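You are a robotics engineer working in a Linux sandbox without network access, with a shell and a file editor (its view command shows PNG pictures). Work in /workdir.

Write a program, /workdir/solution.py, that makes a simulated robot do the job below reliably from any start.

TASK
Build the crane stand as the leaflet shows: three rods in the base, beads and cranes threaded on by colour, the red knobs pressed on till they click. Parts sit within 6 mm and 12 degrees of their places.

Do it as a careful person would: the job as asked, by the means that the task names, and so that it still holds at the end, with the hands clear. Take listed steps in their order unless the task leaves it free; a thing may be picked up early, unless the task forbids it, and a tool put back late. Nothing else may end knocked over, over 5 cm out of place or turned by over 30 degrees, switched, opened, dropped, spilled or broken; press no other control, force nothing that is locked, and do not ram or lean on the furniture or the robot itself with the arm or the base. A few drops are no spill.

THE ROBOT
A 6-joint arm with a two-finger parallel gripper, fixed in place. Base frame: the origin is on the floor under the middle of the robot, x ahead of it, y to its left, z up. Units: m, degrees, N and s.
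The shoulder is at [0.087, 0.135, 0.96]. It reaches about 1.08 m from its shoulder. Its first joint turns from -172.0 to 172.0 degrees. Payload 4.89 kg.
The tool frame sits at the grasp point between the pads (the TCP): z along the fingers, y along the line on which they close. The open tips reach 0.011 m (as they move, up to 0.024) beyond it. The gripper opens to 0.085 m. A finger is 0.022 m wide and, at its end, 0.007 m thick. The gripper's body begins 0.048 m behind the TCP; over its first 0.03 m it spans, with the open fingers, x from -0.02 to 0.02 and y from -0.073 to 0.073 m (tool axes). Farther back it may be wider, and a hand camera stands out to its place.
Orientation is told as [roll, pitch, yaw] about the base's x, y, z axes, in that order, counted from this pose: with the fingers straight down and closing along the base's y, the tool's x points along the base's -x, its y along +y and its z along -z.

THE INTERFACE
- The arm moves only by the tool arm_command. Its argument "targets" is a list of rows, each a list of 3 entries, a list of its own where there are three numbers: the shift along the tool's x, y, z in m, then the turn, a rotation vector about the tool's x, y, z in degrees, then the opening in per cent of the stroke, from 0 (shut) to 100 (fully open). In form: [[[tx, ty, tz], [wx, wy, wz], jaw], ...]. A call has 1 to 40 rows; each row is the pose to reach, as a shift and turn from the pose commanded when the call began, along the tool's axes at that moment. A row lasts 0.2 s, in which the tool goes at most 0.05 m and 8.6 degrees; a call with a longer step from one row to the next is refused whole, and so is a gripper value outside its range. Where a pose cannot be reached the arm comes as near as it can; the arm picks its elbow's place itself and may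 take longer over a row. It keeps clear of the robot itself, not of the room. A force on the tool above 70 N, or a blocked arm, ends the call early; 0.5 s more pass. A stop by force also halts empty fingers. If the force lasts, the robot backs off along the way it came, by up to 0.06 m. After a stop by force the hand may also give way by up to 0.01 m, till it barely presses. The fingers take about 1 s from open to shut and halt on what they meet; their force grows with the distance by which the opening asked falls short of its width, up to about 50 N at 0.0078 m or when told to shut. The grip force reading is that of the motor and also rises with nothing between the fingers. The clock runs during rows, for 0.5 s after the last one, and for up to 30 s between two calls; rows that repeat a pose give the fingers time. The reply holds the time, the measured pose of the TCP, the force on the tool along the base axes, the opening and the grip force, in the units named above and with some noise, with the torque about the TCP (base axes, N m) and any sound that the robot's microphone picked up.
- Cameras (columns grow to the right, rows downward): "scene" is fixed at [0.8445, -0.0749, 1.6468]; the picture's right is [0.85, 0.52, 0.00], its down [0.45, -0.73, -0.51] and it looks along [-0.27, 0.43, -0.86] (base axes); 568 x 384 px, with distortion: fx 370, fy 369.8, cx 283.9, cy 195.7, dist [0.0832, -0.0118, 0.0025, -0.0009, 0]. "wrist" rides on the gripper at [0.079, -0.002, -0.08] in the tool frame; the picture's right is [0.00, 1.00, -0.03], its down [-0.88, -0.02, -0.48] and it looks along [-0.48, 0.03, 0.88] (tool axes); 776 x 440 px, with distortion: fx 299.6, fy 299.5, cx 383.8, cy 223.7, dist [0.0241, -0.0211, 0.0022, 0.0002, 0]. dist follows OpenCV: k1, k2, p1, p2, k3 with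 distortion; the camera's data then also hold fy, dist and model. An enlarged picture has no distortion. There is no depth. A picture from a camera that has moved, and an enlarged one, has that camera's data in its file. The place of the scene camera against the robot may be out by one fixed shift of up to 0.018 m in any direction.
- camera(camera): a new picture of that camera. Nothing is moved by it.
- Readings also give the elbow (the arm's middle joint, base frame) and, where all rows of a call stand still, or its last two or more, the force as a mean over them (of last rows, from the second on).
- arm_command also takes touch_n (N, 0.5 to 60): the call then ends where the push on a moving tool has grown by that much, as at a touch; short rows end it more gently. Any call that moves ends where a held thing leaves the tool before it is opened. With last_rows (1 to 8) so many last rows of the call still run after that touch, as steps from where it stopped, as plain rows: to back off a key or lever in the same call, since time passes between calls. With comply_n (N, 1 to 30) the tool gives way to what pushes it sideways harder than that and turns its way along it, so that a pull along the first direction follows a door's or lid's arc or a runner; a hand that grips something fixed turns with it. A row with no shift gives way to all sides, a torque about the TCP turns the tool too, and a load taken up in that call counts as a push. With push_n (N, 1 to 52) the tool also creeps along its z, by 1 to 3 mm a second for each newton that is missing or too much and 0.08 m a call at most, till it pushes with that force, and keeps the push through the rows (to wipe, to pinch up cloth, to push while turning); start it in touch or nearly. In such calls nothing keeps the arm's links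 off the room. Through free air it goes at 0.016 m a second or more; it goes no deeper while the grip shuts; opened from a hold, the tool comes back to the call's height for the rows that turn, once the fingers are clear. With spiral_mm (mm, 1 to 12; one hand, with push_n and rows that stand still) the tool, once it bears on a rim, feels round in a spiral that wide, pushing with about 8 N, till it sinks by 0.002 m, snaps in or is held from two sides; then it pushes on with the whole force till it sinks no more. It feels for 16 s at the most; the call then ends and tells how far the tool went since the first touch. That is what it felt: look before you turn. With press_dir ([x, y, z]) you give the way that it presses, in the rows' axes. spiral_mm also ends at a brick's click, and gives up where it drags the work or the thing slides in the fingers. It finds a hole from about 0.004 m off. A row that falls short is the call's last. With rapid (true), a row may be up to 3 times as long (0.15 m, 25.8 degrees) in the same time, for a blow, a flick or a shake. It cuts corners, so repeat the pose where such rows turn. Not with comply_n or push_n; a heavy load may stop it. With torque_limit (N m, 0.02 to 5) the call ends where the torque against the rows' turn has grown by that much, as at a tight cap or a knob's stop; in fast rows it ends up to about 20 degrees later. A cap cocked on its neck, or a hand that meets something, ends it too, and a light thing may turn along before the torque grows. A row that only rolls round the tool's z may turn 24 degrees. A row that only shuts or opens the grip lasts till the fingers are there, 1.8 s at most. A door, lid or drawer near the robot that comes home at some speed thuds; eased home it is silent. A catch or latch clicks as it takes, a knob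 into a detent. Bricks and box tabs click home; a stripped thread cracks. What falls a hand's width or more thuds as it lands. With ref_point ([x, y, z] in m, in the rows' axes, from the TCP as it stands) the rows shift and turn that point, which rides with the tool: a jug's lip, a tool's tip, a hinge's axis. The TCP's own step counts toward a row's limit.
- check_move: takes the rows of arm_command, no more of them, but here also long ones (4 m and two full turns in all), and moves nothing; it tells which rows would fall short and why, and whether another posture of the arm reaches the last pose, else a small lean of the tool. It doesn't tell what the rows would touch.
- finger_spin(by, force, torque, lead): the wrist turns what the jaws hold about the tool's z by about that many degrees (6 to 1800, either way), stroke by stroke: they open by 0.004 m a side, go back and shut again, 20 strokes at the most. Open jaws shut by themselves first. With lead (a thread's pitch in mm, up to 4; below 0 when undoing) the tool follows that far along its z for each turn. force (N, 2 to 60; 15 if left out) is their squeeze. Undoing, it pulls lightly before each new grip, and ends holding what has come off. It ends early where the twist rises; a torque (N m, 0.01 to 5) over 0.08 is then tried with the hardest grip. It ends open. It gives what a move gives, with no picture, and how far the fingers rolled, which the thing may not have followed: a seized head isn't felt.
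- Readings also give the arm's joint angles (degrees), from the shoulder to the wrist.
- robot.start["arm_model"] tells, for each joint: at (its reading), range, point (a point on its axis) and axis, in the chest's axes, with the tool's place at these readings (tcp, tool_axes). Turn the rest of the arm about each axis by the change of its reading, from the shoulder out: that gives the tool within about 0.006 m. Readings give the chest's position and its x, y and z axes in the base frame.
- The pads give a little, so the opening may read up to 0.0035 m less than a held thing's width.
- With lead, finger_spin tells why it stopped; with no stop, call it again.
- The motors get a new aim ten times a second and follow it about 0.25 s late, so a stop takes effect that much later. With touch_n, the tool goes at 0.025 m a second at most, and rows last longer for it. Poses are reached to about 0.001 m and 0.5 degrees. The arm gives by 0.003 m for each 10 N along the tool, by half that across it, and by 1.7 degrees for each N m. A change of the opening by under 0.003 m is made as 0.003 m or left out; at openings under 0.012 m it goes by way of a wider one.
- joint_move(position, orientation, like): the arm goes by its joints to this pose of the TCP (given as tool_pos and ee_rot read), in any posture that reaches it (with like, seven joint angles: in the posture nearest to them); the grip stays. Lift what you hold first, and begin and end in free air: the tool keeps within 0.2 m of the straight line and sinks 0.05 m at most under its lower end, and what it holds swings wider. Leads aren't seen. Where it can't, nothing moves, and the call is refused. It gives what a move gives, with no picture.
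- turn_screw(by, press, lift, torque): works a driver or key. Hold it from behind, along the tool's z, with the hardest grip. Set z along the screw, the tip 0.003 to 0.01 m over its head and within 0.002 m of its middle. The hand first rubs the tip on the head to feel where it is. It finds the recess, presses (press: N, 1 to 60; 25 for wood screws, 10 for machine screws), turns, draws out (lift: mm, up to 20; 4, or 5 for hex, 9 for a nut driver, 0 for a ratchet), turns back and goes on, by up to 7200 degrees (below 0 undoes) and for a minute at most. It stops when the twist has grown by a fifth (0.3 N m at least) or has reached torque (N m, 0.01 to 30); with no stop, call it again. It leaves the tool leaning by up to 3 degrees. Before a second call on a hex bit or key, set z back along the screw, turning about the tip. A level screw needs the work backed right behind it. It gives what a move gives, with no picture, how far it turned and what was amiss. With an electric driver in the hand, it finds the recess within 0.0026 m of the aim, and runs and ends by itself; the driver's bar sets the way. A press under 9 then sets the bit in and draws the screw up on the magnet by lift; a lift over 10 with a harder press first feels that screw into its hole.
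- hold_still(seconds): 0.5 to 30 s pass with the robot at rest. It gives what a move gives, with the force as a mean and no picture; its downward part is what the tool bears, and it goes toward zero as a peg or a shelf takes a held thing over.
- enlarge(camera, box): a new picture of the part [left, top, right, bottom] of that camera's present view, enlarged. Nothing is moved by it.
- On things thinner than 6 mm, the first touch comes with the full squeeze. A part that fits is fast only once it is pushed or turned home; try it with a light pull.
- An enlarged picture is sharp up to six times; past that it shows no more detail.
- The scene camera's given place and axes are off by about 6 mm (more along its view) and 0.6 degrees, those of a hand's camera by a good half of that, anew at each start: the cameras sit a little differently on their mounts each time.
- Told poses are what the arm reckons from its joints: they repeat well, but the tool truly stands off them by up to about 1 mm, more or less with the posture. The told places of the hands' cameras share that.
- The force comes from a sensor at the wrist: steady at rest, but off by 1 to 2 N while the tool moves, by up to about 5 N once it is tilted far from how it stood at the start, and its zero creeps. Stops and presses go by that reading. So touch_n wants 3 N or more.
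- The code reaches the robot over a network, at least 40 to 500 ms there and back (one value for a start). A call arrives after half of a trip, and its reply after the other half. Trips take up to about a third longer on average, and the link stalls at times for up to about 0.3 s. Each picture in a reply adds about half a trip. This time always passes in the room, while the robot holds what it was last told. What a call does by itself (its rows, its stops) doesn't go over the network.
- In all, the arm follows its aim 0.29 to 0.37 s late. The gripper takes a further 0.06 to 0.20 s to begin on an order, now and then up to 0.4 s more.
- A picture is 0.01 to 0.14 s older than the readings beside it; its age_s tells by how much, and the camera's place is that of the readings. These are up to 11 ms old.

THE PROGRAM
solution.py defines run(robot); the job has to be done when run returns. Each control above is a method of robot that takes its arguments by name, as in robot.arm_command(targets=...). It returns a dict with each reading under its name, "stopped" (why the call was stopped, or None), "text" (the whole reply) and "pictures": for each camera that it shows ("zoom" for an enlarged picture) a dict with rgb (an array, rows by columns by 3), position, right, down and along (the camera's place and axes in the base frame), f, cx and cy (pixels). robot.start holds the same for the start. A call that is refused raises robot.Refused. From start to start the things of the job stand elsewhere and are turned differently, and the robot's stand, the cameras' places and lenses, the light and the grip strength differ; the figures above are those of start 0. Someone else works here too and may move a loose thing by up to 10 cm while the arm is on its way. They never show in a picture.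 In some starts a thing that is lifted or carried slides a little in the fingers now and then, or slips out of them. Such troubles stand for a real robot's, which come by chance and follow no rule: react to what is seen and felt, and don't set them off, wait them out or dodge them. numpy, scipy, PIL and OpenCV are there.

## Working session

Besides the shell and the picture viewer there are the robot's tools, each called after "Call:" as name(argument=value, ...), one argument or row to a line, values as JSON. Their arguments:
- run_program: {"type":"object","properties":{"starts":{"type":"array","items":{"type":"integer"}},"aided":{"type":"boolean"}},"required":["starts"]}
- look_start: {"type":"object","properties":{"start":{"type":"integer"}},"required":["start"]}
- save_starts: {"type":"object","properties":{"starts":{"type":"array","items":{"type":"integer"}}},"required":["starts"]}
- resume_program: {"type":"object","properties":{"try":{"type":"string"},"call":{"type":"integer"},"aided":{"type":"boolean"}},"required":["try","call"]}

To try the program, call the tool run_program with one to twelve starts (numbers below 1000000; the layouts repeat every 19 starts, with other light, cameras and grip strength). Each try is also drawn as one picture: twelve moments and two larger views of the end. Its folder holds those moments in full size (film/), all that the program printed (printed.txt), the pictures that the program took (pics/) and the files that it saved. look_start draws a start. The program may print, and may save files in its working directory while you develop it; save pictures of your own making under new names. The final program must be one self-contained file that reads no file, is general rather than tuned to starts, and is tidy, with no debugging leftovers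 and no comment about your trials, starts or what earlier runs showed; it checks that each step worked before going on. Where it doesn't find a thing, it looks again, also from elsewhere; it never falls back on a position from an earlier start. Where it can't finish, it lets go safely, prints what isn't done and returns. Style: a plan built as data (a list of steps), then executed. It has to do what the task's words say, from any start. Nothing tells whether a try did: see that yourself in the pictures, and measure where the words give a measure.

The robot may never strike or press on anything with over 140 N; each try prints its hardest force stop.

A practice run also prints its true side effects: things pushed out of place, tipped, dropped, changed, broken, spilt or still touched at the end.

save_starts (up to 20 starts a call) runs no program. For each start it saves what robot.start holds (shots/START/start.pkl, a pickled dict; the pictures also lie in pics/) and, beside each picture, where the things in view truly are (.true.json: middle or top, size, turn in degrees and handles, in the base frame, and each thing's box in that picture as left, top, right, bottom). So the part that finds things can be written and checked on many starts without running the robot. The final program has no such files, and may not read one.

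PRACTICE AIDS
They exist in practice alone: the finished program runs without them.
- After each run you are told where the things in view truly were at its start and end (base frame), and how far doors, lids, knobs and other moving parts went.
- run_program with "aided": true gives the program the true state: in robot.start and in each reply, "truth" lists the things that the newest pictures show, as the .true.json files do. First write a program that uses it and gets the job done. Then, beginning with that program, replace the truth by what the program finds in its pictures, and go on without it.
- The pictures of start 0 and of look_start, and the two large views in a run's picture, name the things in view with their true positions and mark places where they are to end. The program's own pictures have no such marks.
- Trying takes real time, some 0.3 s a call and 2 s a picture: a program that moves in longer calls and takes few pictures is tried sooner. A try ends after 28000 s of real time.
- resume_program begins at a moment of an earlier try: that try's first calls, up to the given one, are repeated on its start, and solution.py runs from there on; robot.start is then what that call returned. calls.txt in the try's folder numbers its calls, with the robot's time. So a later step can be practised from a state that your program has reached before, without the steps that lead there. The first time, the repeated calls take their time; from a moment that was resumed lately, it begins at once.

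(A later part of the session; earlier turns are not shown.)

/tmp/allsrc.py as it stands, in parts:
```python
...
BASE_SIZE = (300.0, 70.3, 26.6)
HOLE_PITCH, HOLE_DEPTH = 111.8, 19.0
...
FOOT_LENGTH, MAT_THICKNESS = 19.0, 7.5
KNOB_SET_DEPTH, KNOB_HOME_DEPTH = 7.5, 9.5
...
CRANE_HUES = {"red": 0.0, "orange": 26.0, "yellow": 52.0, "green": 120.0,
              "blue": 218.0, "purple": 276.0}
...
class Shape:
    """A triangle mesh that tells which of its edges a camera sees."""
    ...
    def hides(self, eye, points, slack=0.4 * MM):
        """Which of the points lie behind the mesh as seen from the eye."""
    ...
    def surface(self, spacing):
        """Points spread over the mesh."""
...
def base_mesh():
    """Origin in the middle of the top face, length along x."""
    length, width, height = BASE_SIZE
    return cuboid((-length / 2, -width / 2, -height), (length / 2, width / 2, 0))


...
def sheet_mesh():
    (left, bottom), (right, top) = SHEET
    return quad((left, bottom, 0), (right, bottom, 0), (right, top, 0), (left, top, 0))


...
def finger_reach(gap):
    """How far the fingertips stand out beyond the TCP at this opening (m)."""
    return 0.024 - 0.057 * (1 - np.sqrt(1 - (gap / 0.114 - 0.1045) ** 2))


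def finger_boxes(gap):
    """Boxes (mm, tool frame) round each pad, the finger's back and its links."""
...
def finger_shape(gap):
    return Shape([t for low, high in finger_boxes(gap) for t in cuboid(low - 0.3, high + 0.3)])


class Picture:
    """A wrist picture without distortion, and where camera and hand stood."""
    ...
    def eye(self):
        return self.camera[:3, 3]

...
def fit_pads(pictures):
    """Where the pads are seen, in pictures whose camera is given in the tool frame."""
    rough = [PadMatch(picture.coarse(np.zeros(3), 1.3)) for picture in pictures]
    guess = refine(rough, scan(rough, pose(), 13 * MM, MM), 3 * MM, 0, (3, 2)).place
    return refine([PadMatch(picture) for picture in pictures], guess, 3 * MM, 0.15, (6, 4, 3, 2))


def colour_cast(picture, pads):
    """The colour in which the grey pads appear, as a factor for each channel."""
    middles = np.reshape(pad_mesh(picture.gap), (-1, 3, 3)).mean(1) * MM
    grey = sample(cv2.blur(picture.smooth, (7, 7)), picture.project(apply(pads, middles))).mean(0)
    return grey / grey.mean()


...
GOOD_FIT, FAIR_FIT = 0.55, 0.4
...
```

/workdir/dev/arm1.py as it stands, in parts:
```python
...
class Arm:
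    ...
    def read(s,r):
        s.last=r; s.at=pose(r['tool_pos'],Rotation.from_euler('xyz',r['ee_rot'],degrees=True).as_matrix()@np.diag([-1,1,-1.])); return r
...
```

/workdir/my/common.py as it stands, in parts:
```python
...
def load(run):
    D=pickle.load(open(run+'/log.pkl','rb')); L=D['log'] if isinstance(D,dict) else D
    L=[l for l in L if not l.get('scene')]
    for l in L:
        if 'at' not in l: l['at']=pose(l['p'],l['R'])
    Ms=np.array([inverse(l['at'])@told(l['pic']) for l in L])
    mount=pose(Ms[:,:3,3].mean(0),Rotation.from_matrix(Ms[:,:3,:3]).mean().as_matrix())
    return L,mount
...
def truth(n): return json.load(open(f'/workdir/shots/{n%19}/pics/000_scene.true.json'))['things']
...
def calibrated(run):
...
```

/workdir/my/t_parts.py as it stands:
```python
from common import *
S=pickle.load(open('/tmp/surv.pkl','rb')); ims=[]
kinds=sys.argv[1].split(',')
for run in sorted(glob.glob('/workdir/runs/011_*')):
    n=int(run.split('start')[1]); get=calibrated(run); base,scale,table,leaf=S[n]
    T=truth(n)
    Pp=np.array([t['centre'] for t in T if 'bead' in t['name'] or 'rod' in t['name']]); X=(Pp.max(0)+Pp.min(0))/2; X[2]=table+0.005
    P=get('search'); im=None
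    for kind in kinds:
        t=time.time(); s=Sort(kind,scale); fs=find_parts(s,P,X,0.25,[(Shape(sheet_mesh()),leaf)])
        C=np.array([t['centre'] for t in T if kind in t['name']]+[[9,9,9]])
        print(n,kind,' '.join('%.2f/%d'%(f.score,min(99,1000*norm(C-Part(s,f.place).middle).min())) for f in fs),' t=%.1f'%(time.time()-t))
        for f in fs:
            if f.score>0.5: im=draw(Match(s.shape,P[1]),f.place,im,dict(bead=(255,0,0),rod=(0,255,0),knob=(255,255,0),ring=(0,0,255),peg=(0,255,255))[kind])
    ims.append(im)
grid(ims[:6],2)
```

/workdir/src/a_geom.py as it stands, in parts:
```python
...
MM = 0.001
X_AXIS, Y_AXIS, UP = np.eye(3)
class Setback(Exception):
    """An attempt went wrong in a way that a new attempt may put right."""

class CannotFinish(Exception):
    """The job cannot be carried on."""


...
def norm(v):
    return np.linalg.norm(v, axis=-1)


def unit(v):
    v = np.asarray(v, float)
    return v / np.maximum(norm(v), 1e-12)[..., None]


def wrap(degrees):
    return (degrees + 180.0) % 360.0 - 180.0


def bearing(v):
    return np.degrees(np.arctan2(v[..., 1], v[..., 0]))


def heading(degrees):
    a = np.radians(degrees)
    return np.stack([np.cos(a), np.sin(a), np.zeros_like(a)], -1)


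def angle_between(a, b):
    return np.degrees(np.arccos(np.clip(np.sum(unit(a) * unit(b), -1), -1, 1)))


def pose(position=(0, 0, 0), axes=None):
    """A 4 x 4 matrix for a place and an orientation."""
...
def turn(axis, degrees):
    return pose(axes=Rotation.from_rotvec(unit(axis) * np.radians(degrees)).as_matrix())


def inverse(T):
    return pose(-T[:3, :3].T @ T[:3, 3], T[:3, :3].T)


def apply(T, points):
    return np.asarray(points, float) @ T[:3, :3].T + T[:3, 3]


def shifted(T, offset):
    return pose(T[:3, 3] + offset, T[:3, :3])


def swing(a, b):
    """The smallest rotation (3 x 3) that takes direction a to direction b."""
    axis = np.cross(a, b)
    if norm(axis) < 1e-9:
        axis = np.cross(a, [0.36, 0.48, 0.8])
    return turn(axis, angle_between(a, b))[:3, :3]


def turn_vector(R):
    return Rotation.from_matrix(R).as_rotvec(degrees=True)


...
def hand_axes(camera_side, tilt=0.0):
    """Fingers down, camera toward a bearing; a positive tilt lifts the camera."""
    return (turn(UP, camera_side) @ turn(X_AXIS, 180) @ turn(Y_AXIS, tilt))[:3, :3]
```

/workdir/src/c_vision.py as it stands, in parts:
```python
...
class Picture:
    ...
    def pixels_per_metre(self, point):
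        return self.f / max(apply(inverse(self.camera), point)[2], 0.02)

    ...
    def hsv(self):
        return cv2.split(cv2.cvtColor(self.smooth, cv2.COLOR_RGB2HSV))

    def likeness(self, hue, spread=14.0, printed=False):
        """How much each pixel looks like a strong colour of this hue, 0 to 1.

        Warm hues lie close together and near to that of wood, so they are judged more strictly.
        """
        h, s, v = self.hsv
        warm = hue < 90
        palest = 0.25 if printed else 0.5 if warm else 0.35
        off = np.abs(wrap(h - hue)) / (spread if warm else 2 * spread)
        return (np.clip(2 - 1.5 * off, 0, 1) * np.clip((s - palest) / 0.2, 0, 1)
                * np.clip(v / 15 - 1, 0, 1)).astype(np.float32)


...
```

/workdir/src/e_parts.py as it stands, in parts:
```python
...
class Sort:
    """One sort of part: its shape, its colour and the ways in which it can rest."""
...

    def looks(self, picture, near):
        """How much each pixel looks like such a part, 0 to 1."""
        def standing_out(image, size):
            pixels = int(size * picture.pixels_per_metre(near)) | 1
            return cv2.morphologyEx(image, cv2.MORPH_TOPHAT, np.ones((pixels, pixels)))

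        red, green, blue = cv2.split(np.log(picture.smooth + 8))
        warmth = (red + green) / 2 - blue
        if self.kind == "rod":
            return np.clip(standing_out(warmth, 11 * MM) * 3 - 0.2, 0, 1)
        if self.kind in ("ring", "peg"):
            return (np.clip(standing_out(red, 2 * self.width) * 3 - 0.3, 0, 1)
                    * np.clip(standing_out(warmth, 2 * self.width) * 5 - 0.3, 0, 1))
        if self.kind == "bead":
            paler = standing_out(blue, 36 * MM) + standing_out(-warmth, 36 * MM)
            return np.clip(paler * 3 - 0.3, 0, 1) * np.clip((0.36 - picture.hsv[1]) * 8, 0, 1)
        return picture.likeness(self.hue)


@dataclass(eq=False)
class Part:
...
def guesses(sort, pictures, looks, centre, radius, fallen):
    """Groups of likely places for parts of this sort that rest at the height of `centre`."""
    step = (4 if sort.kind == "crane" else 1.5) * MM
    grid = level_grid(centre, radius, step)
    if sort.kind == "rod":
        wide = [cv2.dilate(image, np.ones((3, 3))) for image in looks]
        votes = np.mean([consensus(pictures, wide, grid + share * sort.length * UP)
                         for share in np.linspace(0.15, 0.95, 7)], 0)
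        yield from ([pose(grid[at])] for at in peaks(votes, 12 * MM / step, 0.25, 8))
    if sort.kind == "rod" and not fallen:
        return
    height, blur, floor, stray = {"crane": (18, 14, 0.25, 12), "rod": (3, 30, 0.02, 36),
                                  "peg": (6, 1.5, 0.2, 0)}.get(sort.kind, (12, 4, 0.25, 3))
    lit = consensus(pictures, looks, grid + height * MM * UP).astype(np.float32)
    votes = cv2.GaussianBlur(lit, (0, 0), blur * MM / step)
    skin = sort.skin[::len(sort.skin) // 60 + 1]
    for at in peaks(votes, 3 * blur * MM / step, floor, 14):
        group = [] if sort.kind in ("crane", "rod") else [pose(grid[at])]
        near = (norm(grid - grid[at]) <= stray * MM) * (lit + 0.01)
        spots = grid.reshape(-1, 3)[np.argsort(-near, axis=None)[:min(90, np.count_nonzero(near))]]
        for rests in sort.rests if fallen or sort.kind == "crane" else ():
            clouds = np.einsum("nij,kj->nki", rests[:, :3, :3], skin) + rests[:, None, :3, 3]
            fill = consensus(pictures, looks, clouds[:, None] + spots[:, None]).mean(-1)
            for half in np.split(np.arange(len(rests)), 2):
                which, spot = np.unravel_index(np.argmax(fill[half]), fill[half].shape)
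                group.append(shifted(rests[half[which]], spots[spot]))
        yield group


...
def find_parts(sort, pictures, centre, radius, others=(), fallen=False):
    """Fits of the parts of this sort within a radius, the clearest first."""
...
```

View /workdir/my/m.png

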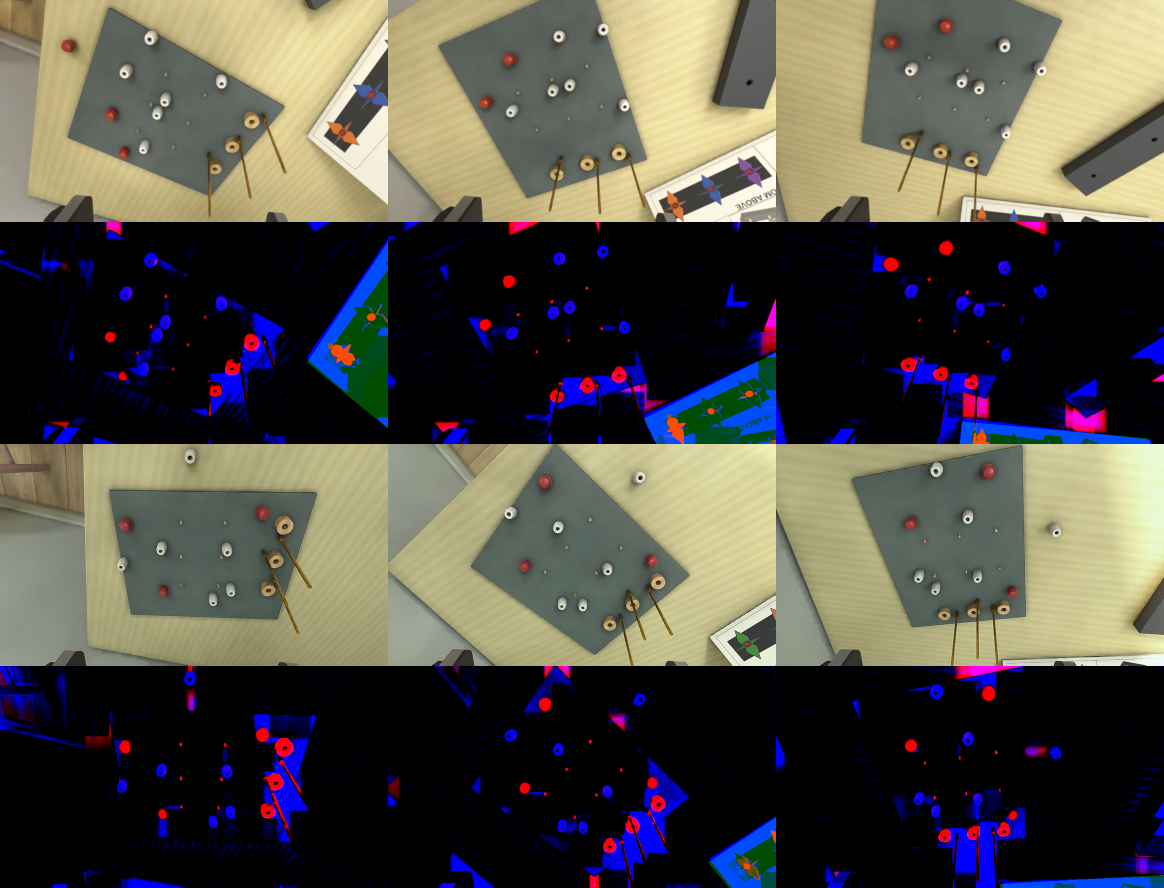

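```bash
cd /workdir && python - <<'E'
s=open('/workdir/src/e_parts.py').read()
a=s.index('    def looks('); b=s.index('@dataclass(eq=False)')
s=s[:a]+'''    def looks(self, picture, near):
        """How much each pixel looks like such a part, 0 to 1."""
        if self.kind in ("crane", "knob"):
            return picture.likeness(self.hue)
        window = min(int(4 * self.width * picture.pixels_per_metre(near)) | 3, 151)
        around = cv2.medianBlur(np.ascontiguousarray(picture.rgb), window) / picture.cast
        red, green, blue = cv2.split(np.log((picture.smooth + 8) / (around + 8)))
        warmer = (red + green) / 2 - blue
        if self.kind == "bead":
            return (ramp(np.abs(blue) + np.maximum(-warmer, 0), 0.07, 0.3) * ramp(green, -0.7, -0.4)
                    * ramp(picture.hsv[1], 0.36, 0.24))
        if self.kind == "rod":
            return ramp(warmer, 0.07, 0.4)
        return ramp(red, 0.05, 0.3) * ramp(warmer, 0.06, 0.26)


'''+s[b:]
a=s.index('    height, blur, floor, stray'); b=s.index('    lit = ')
s=s[:a]+'''    height, blur, floor, stray = {"crane": (18, 14, 0.25, 12), "rod": (3, 30, 0.02, 36),
                                  "ring": (12, 9, 0.2, 0), "peg": (6, 1.5, 0.2, 0)
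                                  }.get(sort.kind, (12, 5, 0.15, 3))
'''+s[b:]
s=s.replace("floor, 14):","floor, 20):")
open('/workdir/src/e_parts.py','w').write(s)
s=open('/workdir/src/a_geom.py').read()
s=s.replace('''def wrap(''','''def ramp(value, zero_at, one_at):
    return np.clip((value - zero_at) / (one_at - zero_at), 0, 1)


def wrap(''')
open('/workdir/src/a_geom.py','w').write(s)
s=open('/workdir/src/c_vision.py').read()
s=s.replace('''        return (np.clip(2 - 1.5 * off, 0, 1) * np.clip((s - palest) / 0.2, 0, 1)
                * np.clip(v / 15 - 1, 0, 1)).astype(np.float32)''','''        return ramp(off, 1.33, 0.67) * ramp(s, palest, palest + 0.2) * ramp(v, 15, 30)''')
open('/workdir/src/c_vision.py','w').write(s)
E
cd my; python t_parts.py bead,rod,ring,peg | sed 's,/99,,g'; cat > t_cr.py <<'E'
from common import *
S=pickle.load(open('/tmp/surv.pkl','rb')); ims=[]
for run in sorted(glob.glob('/workdir/runs/011_*')):
    n=int(run.split('start')[1]); get=calibrated(run); base,scale,table,leaf=S[n]
    T=truth(n); P=get('over'); X=np.r_[base[:2,3],table+0.005]; o=[];t0=time.time()
    others=[(Shape(sheet_mesh()),leaf)]
    for c in CRANE_HUES:
        s=Sort('crane',scale,c); fs=find_parts(s,P,X,0.65,others)
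        t=[t for t in T if c+' crane' in t['name']]
        o.append(c[:3]+' '+' '.join('%.2f/%d/%d/%d'%(f.score,1000*norm((t[0]['centre']-apply(f.place,[0.001,0,0.024]))[:2]),wrap(bearing(f.place[:3,0])-t[0]['yaw']),angle_between(f.place[:3,2],UP)) for f in fs if t))
    print(n,' | '.join(o),round(time.time()-t0,1),[round(float(f.score),2) for f in find_parts(Sort('knob',scale),P,X,0.65,others)],round(time.time()-t0,1))
E
python t_cr.py
```

```text
0 bead 0.93/1 0.91/1 0.90/1 0.90/1 0.84/1 0.83/1  t=0.6
0 rod 0.91/4 0.87/4 0.85/4  t=0.5
0 ring 0.90 0.84 0.74  t=0.3
0 peg 0.91 0.89 0.89  t=0.5
12 bead 0.92/1 0.91/1 0.89/1 0.88/1 0.88/1 0.82/1  t=0.7
12 rod 0.90/2 0.88/3 0.82/2  t=0.5
12 ring 0.91 0.87 0.84  t=0.2
12 peg 0.92 0.90 0.88 0.87 0.85 0.85  t=0.5
16 bead 0.90/1 0.90/1 0.88/1 0.87/1 0.85/2  t=0.7
16 rod 0.84/1 0.83/1 0.81/1  t=0.5
16 ring 0.92 0.83 0.80  t=0.2
16 peg 0.93 0.93 0.91 0.90 0.89 0.83  t=0.6
2 bead 0.89/0 0.88/0 0.88/1 0.86/0 0.81/1  t=0.7
2 rod 0.87/3 0.86/3 0.85/3  t=0.5
2 ring 0.92 0.89 0.78  t=0.2
2 peg 0.96 0.91 0.89 0.88 0.85 0.83  t=0.5
4 bead 0.86/2 0.85/1 0.84/1 0.84/2 0.83/2  t=0.6
4 rod 0.76/6 0.73/6 0.72/6  t=0.5
4 ring 0.86 0.83 0.79  t=0.2
4 peg 0.95 0.89 0.87 0.86 0.85  t=0.5
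6 bead 0.91/1 0.88/0 0.87/0 0.87/0 0.86/1 0.81/1  t=0.7
6 rod 0.76/8 0.71/8 0.70/8  t=0.5
6 ring 0.88 0.86 0.81  t=0.3
6 peg 0.81  t=0.6
7 bead 0.92/0 0.92/0 0.91/1 0.91/0 0.88/1 0.84/1  t=0.7
7 rod 0.93/2 0.88/2 0.88/2  t=0.5
7 ring 0.94 0.94 0.79  t=0.2
7 peg 0.94 0.92 0.91 0.91 0.86 0.84  t=0.5
9 bead 0.92/0 0.92/0 0.92/0 0.88/1 0.87/1  t=0.6
9 rod 0.85/4 0.82/4 0.79/4  t=0.5
9 ring 0.89 0.88 0.83  t=0.2
9 peg 0.93 0.88 0.88 0.86  t=0.6
0 red 0.69/6/0/0 | ora 0.78/0/0/0 | yel 0.78/1/0/0 | gre 0.71/1/179/4 | blu 0.79/1/0/0 | pur 0.72/2/0/0 2.6 [0.96, 0.96, 0.93] 3.8
12 red 0.66/4/-179/0 | ora 0.68/0/0/5 | yel 0.72/2/1/3 | gre 0.68/6/1/2 | blu 0.75/2/1/2 | pur 0.70/2/1/2 2.9 [0.96, 0.91, 0.83, 0.56] 4.0
16 red 0.56/5/0/0 | ora 0.68/1/1/2 | yel 0.70/2/1/2 | gre 0.68/4/0/0 | blu  | pur 0.65/2/1/1 2.0 [0.9, 0.9, 0.87] 3.0
2 red 0.71/2/0/0 | ora 0.77/0/-1/4 | yel 0.62/2/177/1 | gre 0.76/1/0/0 | blu 0.76/1/0/0 | pur 0.70/1/0/0 2.3 [0.9, 0.9, 0.81] 3.3
4 red 0.60/3/1/2 | ora 0.64/2/0/2 | yel 0.65/1/1/3 | gre 0.56/4/-4/30 | blu 0.65/3/1/2 | pur 0.59/1/1/2 3.9 [0.97, 0.95, 0.89] 5.2
6 red 0.69/3/0/0 | ora 0.77/0/0/2 | yel 0.76/0/1/3 | gre 0.71/0/0/0 | blu 0.73/0/1/1 | pur 0.73/1/2/1 3.5 [0.97, 0.96, 0.95] 4.9
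7 red 0.70/5/0/0 | ora 0.77/1/0/3 | yel 0.75/0/0/1 | gre 0.75/2/0/1 | blu 0.77/2/1/5 | pur 0.71/2/0/1 2.8 [0.94, 0.92, 0.88] 4.2
9 red 0.63/5/-179/0 | ora 0.74/3/0/3 | yel 0.76/2/0/2 | gre 0.72/3/0/0 | blu 0.74/3/0/1 | pur 0.70/3/0/0 2.9 [0.98, 0.91, 0.9] 4.1
```

```bash
cd /workdir && cat > src/f_arm.py <<'E'
# ---------------------------------------------------------------- the arm and its camera

WIDE_OPEN = 0.085
ROWS_PER_CALL = 40


class Kinematics:
    """The arm's joints for given poses of the hand, with the elbow up."""

    def __init__(self, start):
        model, chest = start["arm_model"], np.array(start["chest position"])
        points, axes = np.array(model["point"]) + chest, np.array(model["axis"])
        across = unit(axes[1])
        wrist = points[5] + axes[5] * ((points[6] - points[5]) @ axes[5])
        self.hub = points[0]
        self.upper, self.fore, self.link = (
            norm(np.cross(b - a, across))
            for a, b in ((points[1], points[3]), (points[3], points[4]), (points[4], wrist)))
        self.side = (wrist - self.hub) @ across
        self.hand = norm(np.array(model["tcp"]) + chest - wrist)
        self.limits = np.delete(model["range"], 2, 0) + (5, -5)
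        self.limits[2] = (18, 150)
        self.limits[3] = (0, 235)
        self.limits[4] = (25, 155)

    def solve(self, hands):
        """The joint angles, and points along the wrist and the forearm."""
        hands = np.reshape(hands, (-1, 4, 4))
        x, z = hands[:, :3, 0], hands[:, :3, 2]
        wrist = hands[:, :3, 3] - self.hand * z
        arm = wrist - self.hub
        q1 = bearing(arm) - np.degrees(np.arcsin(np.clip(self.side / norm(arm[:, :2]), -1, 1)))
        out, across = heading(q1), heading(q1 + 90)
        link = unit(np.cross(z, across))
        knuckle = wrist - self.link * link
        r, h = np.sum((knuckle - self.hub) * out, 1), knuckle[:, 2] - self.hub[2]
        bend = np.arccos(np.clip((r * r + h * h - self.upper ** 2 - self.fore ** 2)
                                 / (2 * self.upper * self.fore), -1, 1))
        lean = np.arctan2(r, h) - np.arctan2(self.fore * np.sin(bend),
                                             self.upper + self.fore * np.cos(bend))
        q4 = np.degrees(lean + bend + np.arctan2(link[:, 2], np.sum(link * out, 1)))
        q6 = np.degrees(np.arctan2(np.sum(np.cross(x, link) * z, 1), -np.sum(link * x, 1)))
        joints = np.stack([q1, np.degrees(lean), np.degrees(bend), q4, angle_between(across, z), q6], 1)
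        elbow = self.hub + self.upper * (np.sin(lean)[:, None] * out + np.cos(lean)[:, None] * UP)
        forearm = np.linspace(knuckle - self.side * across, elbow, 6)
        return joints, np.stack([wrist + 0.06 * z, wrist, knuckle, *forearm[:4]], 1)

    def reaches(self, hands):
        """Whether the arm can go through these poses, one after the other."""
        joints = self.solve(hands)[0]
        return bool(((joints > self.limits[:, 0]) & (joints < self.limits[:, 1])).all()
                    and (np.abs(np.diff(joints, axis=0)) < 70).all())

    def glide(self, a, b, step):
        """Poses from a to b that ease in and out and keep the wrist off its stop."""
        joints = self.solve([a, b])[0]
        spin = np.diff(joints[:, 0] - joints[:, 5])[0]
        level = [swing(T[:3, 2], -UP) @ T[:3, 1] for T in (a, b)]
        spin += wrap(bearing(level[1]) - bearing(level[0]) - spin)
        rest = turn_vector((turn(UP, spin) @ a)[:3, :3].T @ b[:3, :3])
        way = b[:3, 3] - a[:3, 3]
        count = int(np.ceil(max(norm(way) / step, (abs(spin) + norm(rest)) / 5.6, 1)))
        shares = np.arange(1, count + 1) / count
        return [pose(a[:3, 3] + way * t, (turn(UP, spin * t) @ a @ turn(rest, norm(rest) * t))[:3, :3])
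                for t in shares ** 2 * (3 - 2 * shares)]


def straight(a, b, step):
    """Evenly spaced poses from a (left out) to b."""
    rest, way = turn_vector(a[:3, :3].T @ b[:3, :3]), b[:3, 3] - a[:3, 3]
    count = int(np.ceil(max(norm(way) / step, norm(rest) / 4, 1)))
    return [shifted(a @ turn(rest, norm(rest) * t), way * t) for t in np.arange(1, count + 1) / count]


class Arm:
    """Moves the hand along poses in the base frame and keeps the newest readings."""

    def __init__(self, robot):
        self.robot, self.kinematics = robot, Kinematics(robot.start)
        self.at = self.gap = self.force = None
        self.sounds = []
        self.note(robot.start)
        self.aim, self.opening = self.at, WIDE_OPEN

    def note(self, reply):
        axes = Rotation.from_euler("xyz", reply["ee_rot"], degrees=True).as_matrix()
        self.at = pose(reply["tool_pos"], axes @ np.diag([-1.0, 1.0, -1.0]))
        self.gap = reply["finger_gap"]
        self.force = np.array(reply.get("mean force", reply["force"]), float)
        if reply.get("heard"):
            self.sounds.append(str(reply["heard"]))

    def follow(self, poses, **options):
        """Goes through the poses; True if something stopped the hand on the way."""
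        for first in range(0, len(poses), ROWS_PER_CALL):
            chunk = poses[first:first + ROWS_PER_CALL]
            rows = [[step[:3, 3].tolist(), turn_vector(step[:3, :3]).tolist(),
                     float(100 * self.opening / WIDE_OPEN)] for step in inverse(self.aim) @ chunk]
            reply = self.robot.arm_command(targets=rows, **options)
            self.note(reply)
            stopped = reply["stopped"]
            self.aim = self.at if stopped or "push_n" in options else chunk[-1]
            if stopped and "left the tool" in stopped:
                raise Slipped("it slipped out of the fingers")
            if stopped:
                return True
        return False

    def fly(self, poses):
        """Goes through free air, where the readings also tell what pose is commanded."""
        if self.follow(poses):
            raise Setback("the hand was stopped on its way")
        shift = self.at[:3, 3] - self.aim[:3, 3]
        twist = turn_vector(self.aim[:3, :3].T @ self.at[:3, :3])
        trust = 1.0 if norm(shift) > 1.5 * MM or norm(twist) > 0.8 else 0.2
        self.aim = shifted(self.aim @ turn(twist, trust * norm(twist)), trust * shift)

    def set_gap(self, gap):
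        if abs(gap - self.opening) > 0.1 * MM:
            self.opening = float(np.clip(gap, 0, WIDE_OPEN))
            self.follow([self.aim] * 2)


class Eye:
    """The wrist camera. Its true place on the hand is found from the look of the pads."""

    def __init__(self, robot, arm):
        self.robot, self.arm, self.lens = robot, arm, robot.start["pictures"]["wrist"]
        self.told_mounts = [inverse(arm.at) @ self.told(self.lens)]
        self.mount, self.cast = self.told_mounts[0], np.ones(3)
        self.size = np.array(self.lens["rgb"].shape[1::-1])

    @staticmethod
    def told(shot):
        axes = np.array([shot["right"], shot["down"], shot["along"]]).T
        return pose(shot["position"], Rotation.from_matrix(axes).as_matrix())

    def pixel(self, hand, point):
        """Where a point appears in the whole picture, and its depth."""
        p = apply(inverse(hand @ self.mount), point)
        return self.lens["f"] * p[:2] / max(p[2], 1e-3) + (self.lens["cx"], self.lens["cy"]), p[2]

    def sees(self, hand, gap, point):
        pixel = self.pixel(hand, point)[0]
        around = apply(inverse(hand), point) + 3 * MM * np.vstack([np.eye(3), -np.eye(3)])
        return (((pixel > 25) & (pixel < self.size - 25)).all()
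                and not finger_shape(round(gap, 3)).hides(self.mount[:3, 3], around).any())

    def shoot(self, point, field):
        if point is None:
            return self.robot.camera(camera="wrist")["pictures"]["wrist"]
        pixel, depth = self.pixel(self.arm.at, point)
        half = self.size / 2 * np.clip(field * self.lens["f"] / depth / self.size[1], 1 / 6, 0.9)
        middle = np.clip(pixel, half, self.size - half)
        box = [int(v) for v in (*(middle - half), *(middle + half))]
        return self.robot.enlarge(camera="wrist", box=box)["pictures"]["zoom"]

    def take(self, point=None, field=None):
        """The whole view, or one that is `field` metres high round a point."""
        shot = self.shoot(point, field)
        self.told_mounts.append(inverse(self.arm.at) @ self.told(shot))
        mean = np.mean(self.told_mounts, 0)
        hand = self.told(shot) @ inverse(pose(mean[:3, 3], Rotation.from_matrix(mean[:3, :3]).as_matrix()))
        return Picture(shot, hand @ self.mount, hand, self.arm.gap, self.cast)

    def calibrate(self):
        """Whether the pads were seen well enough."""
        pictures = []
        for gap, field in ((0.02, 0.05), (WIDE_OPEN, 0.085)):
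            self.arm.set_gap(gap)
            shot = self.shoot(apply(self.arm.at, (0.011, 0, finger_reach(gap) - 0.019)), field)
            pictures.append(Picture(shot, self.told_mounts[0], pose(), self.arm.gap))
        pads = fit_pads(pictures)
        if pads.score > GOOD_FIT:
            self.mount = inverse(pads.place) @ self.told_mounts[0]
            self.cast = colour_cast(pictures[-1], pads.place)
        return pads.score > GOOD_FIT


E
cat > src/g_bench.py <<'E'
# ---------------------------------------------------------------- what is known of the table

class Bench:
    """Where the things stand, and how far the hand stays from them."""

    def __init__(self, base, scale, leaflet):
        self.base, self.scale, self.leaflet = base, scale, leaflet
        self.base_shape, self.sheet = Shape(base_mesh(), scale), Shape(sheet_mesh())
        self.base_skin, self.sheet_skin = self.base_shape.surface(7 * MM), self.sheet.surface(15 * MM)
        sorts = [Sort(kind, scale) for kind in ("rod", "bead", "knob", "ring", "peg")]
        sorts += [Sort("crane", scale, colour) for colour in CRANE_HUES]
        self.sorts = {sort.name: sort for sort in sorts}
        self.loose, self.stacks = [], [[], [], []]

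    def mm(self, size):
        return size * MM * self.scale

    @property
    def table(self):
        return self.base[2, 3] - self.mm(BASE_SIZE[2])

    def on_mat(self, point):
        return np.r_[point[:2], self.table + MAT_THICKNESS * MM]

    def hole(self, post):
        return apply(self.base, (post - 1) * self.mm(HOLE_PITCH) * X_AXIS)

    def entry(self, post):
        """Where the next part goes in: the hole, or the tip of the rod in it."""
        if not self.stacks[post]:
            return self.hole(post)
        rod = self.stacks[post][0]
        return apply(rod.place, rod.sort.length * UP)

    def seat(self, sort, post):
        """Where the lower end of the next part belongs."""
        hole, entry = self.hole(post), self.entry(post)
        if sort.kind in ("rod", "knob"):
            return entry - self.mm(HOLE_DEPTH if sort.kind == "rod" else KNOB_SET_DEPTH) * UP
        rise = self.mm(FOOT_LENGTH - HOLE_DEPTH) + sum(p.sort.length for p in self.stacks[post][1:])
        return hole + (entry - hole) * rise / (entry - hole)[2]

    def move_base(self, base):
        if base[:3, 0] @ self.base[:3, 0] < 0:
            base = base @ turn(UP, 180)
        for part in itertools.chain(*self.stacks):
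            part.place = base @ inverse(self.base) @ part.place
        self.base = base

    def screens(self):
        """The big things, behind which no part is looked for."""
        return [(self.sheet, self.leaflet)] + [
            (part.sort.shape, part.place) for part in itertools.chain(*self.stacks)]

    def obstacles(self, *without):
        """Points on everything but the given parts; the leaflet is given some room."""
        parts = [part for part in itertools.chain(self.loose, *self.stacks) if part not in without]
        middle = self.sheet_skin.mean(0)
        sheet = middle + (self.sheet_skin - middle) * 1.05 + 6 * MM * UP
        return np.vstack([apply(self.base, self.base_skin), apply(self.leaflet, sheet)]
                         + [apply(part.place, part.sort.skin) for part in parts])


class Pilot:
    """Finds free poses and free ways for the hand."""

    BONE_RADIUS = 0.062

    def __init__(self, arm, eye, bench):
        self.arm, self.eye, self.bench, self.kinematics = arm, eye, bench, arm.kinematics
        camera = eye.mount[:3, 3] / MM
        self.body = np.array([[(-20, -45, -78), (20, 45, -48)], [(-57, -45, -160), (45, 45, -78)],
                              [(40, -22, -135), (camera[0], 22, -78)], [camera - 20, camera + 20]])

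    def clearance(self, hand, gap, cloud, load=None):
        """The least distance of hand, wrist and load (a part in the tool frame) from the
        points, and of all but the fingertips from the table; 0.03 at most."""
        boxes = np.concatenate([finger_boxes(gap), self.body]) * MM
        if load is not None:
            corners = apply(load.place, load.sort.shape.vertices)
            boxes = np.concatenate([boxes, [[corners.min(0), corners.max(0)]]])
        middles, halves = boxes.mean(1), np.diff(boxes, axis=1)[:, 0] / 2
        heights = apply(hand, middles)[:, 2] - halves @ np.abs(hand[2, :3]) - self.bench.table
        bones = self.kinematics.solve(hand)[1][0]
        local = apply(inverse(hand), cloud)
        near = local[((local > boxes.min((0, 1)) - 0.03) & (local < boxes.max((0, 1)) + 0.03)).all(1)]
        tall = cloud[cloud[:, 2] > bones[:, 2].min() - 0.1]
        return min(norm(np.maximum(np.abs(near[:, None] - middles) - halves, 0)).min(initial=0.03),
                   norm(tall[:, None] - bones).min(initial=1) - self.BONE_RADIUS,
                   bones[:, 2].min() - self.BONE_RADIUS - self.bench.table,
                   heights[middles[:, 2] < -0.025].min() - MAT_THICKNESS * MM)

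    def route(self, goal, load):
        """A way from the present pose that is as low and direct as the things allow."""
        start, cloud = self.arm.aim, self.bench.obstacles()

        def room(hand):
            return self.clearance(hand, self.arm.gap, cloud, load)

        def corner(hand, height, pull):
            inward = unit((self.kinematics.hub - hand[:3, 3]) * (1, 1, 0))
            return shifted(hand, max(height - hand[2, 3], 0) * UP + pull * inward)

        wanted = min(14 * MM, 0.8 * room(start), 0.8 * room(goal))
        low, best = min(start[2, 3], goal[2, 3]), (-1, None)
        detours = sorted(itertools.product(np.arange(0, 0.45, 0.03), (0, 0.03, 0.08, 0.16, 0.26)), key=sum)
        for rise, pull in detours:
            stops = [start, corner(start, low + rise, pull), corner(goal, low + rise, pull), goal]
            legs = [(a, b) for a, b in zip(stops, stops[1:]) if not np.allclose(a, b, atol=1e-5)]
            probes = [hand for leg in legs for hand in self.kinematics.glide(*leg, 0.012)] + [goal]
            if not self.kinematics.reaches(probes[1:] + [goal]):
                continue
            least = 1.0
            for hand in probes:
                least = min(least, room(hand))
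                if least <= best[0]:
                    break
            best = max(best, (least, legs), key=lambda option: option[0])
            if least >= wanted:
                break
        if best[0] < 0.4 * wanted:
            raise Setback("there is no free way for the hand")
        step = 0.03 if load is None else 0.02
        return [hand for a, b in best[1] for hand in self.kinematics.glide(a, b, step) + [b]] or [goal]

    def go(self, goal, load=None):
        self.arm.fly(self.route(goal, load))

    def is_free(self, hand, gap, cloud, load=None):
        return self.kinematics.reaches(hand) and self.clearance(hand, gap, cloud, load) > 9 * MM

    def viewpoints(self, hand, gap, target, load=None):
        """Two free poses above this one, from which the target is seen from two sides."""
        cloud, found = self.bench.obstacles(), []
        across = unit(hand[:3, 1] * (1, 1, 0))
        back = np.cross(across, UP)
        for rise, ahead, side in itertools.product((0.012, 0.045, 0.09), (0.02, -0.025),
                                                   (0.035, -0.035, 0.085, -0.085)):
            view = shifted(hand, rise * UP + ahead * back + side * across)
            hidden = load is not None and load.sort.shape.hides(
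                apply(inverse(load.place), self.eye.mount[:3, 3]),
                apply(inverse(view @ load.place), target + 4 * MM * np.vstack([np.eye(3), -np.eye(3)]))
            ).any()
            if hidden or not self.eye.sees(view, gap, target) or not self.is_free(view, gap, cloud, load):
                continue
            for other in found:
                if abs((view - other)[:3, 3] @ across) > 0.045:
                    return sorted([other, view], key=lambda T: norm((T - self.arm.aim)[:3, 3]))
            found.append(view)
        return None

    def lookout(self, point, distance, side, elevation):
        """A free pose whose camera looks at a point from about this direction, or None."""
        cloud, around = self.bench.obstacles(), bearing(self.kinematics.hub - point) + side
        for flatter, farther in itertools.product((0, 12, -12, 24, -24), (1, 1.25)):
            slope = np.radians(elevation - flatter)
            camera = point + distance * farther * (heading(around) * np.cos(slope) + UP * np.sin(slope))
            axes = hand_axes(around, elevation - flatter - 74)
            hand = pose(camera - axes @ self.eye.mount[:3, 3], axes)
            if self.is_free(hand, WIDE_OPEN, cloud):
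                return hand
        return None


E
python - <<'E'
s=open('/workdir/src/a_geom.py').read()
s=s.replace('''class CannotFinish(''','''class Slipped(Setback):
    """The held part has left the fingers."""


class CannotFinish(''')
open('/workdir/src/a_geom.py','w').write(s)
E
grep -n "mean force" -r runs/00[5-9]*/printed.txt | head -2; head -c 600 runs/005_start14/calls.txt; ls runs/011_start0 runs/011_start0/pics | head -20
```

```text
1 2.3 s arm_command
2 4.2 s arm_command
3 5.7 s arm_command
4 7.3 s arm_command
5 8.7 s arm_command
6 10.3 s arm_command
7 10.5 s enlarge
8 12.8 s arm_command
9 14.3 s arm_command
10 14.5 s enlarge
11 16.8 s arm_command
12 18.5 s arm_command
13 19.8 s arm_command
14 19.9 s enlarge
15 20.1 s camera
16 22.5 s arm_command
17 23.6 s hold_still
18 25.1 s arm_command
19 26.6 s arm_command
20 28.1 s arm_command
21 28.2 s enlarge
22 29.8 s arm_command
23 31.2 s arm_command
24 32.8 s arm_command
25 34.2 s arm_command
26 35.7 s arm_command
27 35.9 s enlarge
28 39.0 s arm_command
29 40.8 s arm_command
30runs/011_start0:
calls.txt
film
film.png
log.pkl
pics
printed.txt
solution.py

runs/011_start0/pics:
000_scene.json
000_scene.png
000_wrist.json
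000_wrist.png
003_wrist.json
003_wrist.png
005_wrist.json
005_wrist.png
008_wrist.json
008_wrist.png
```

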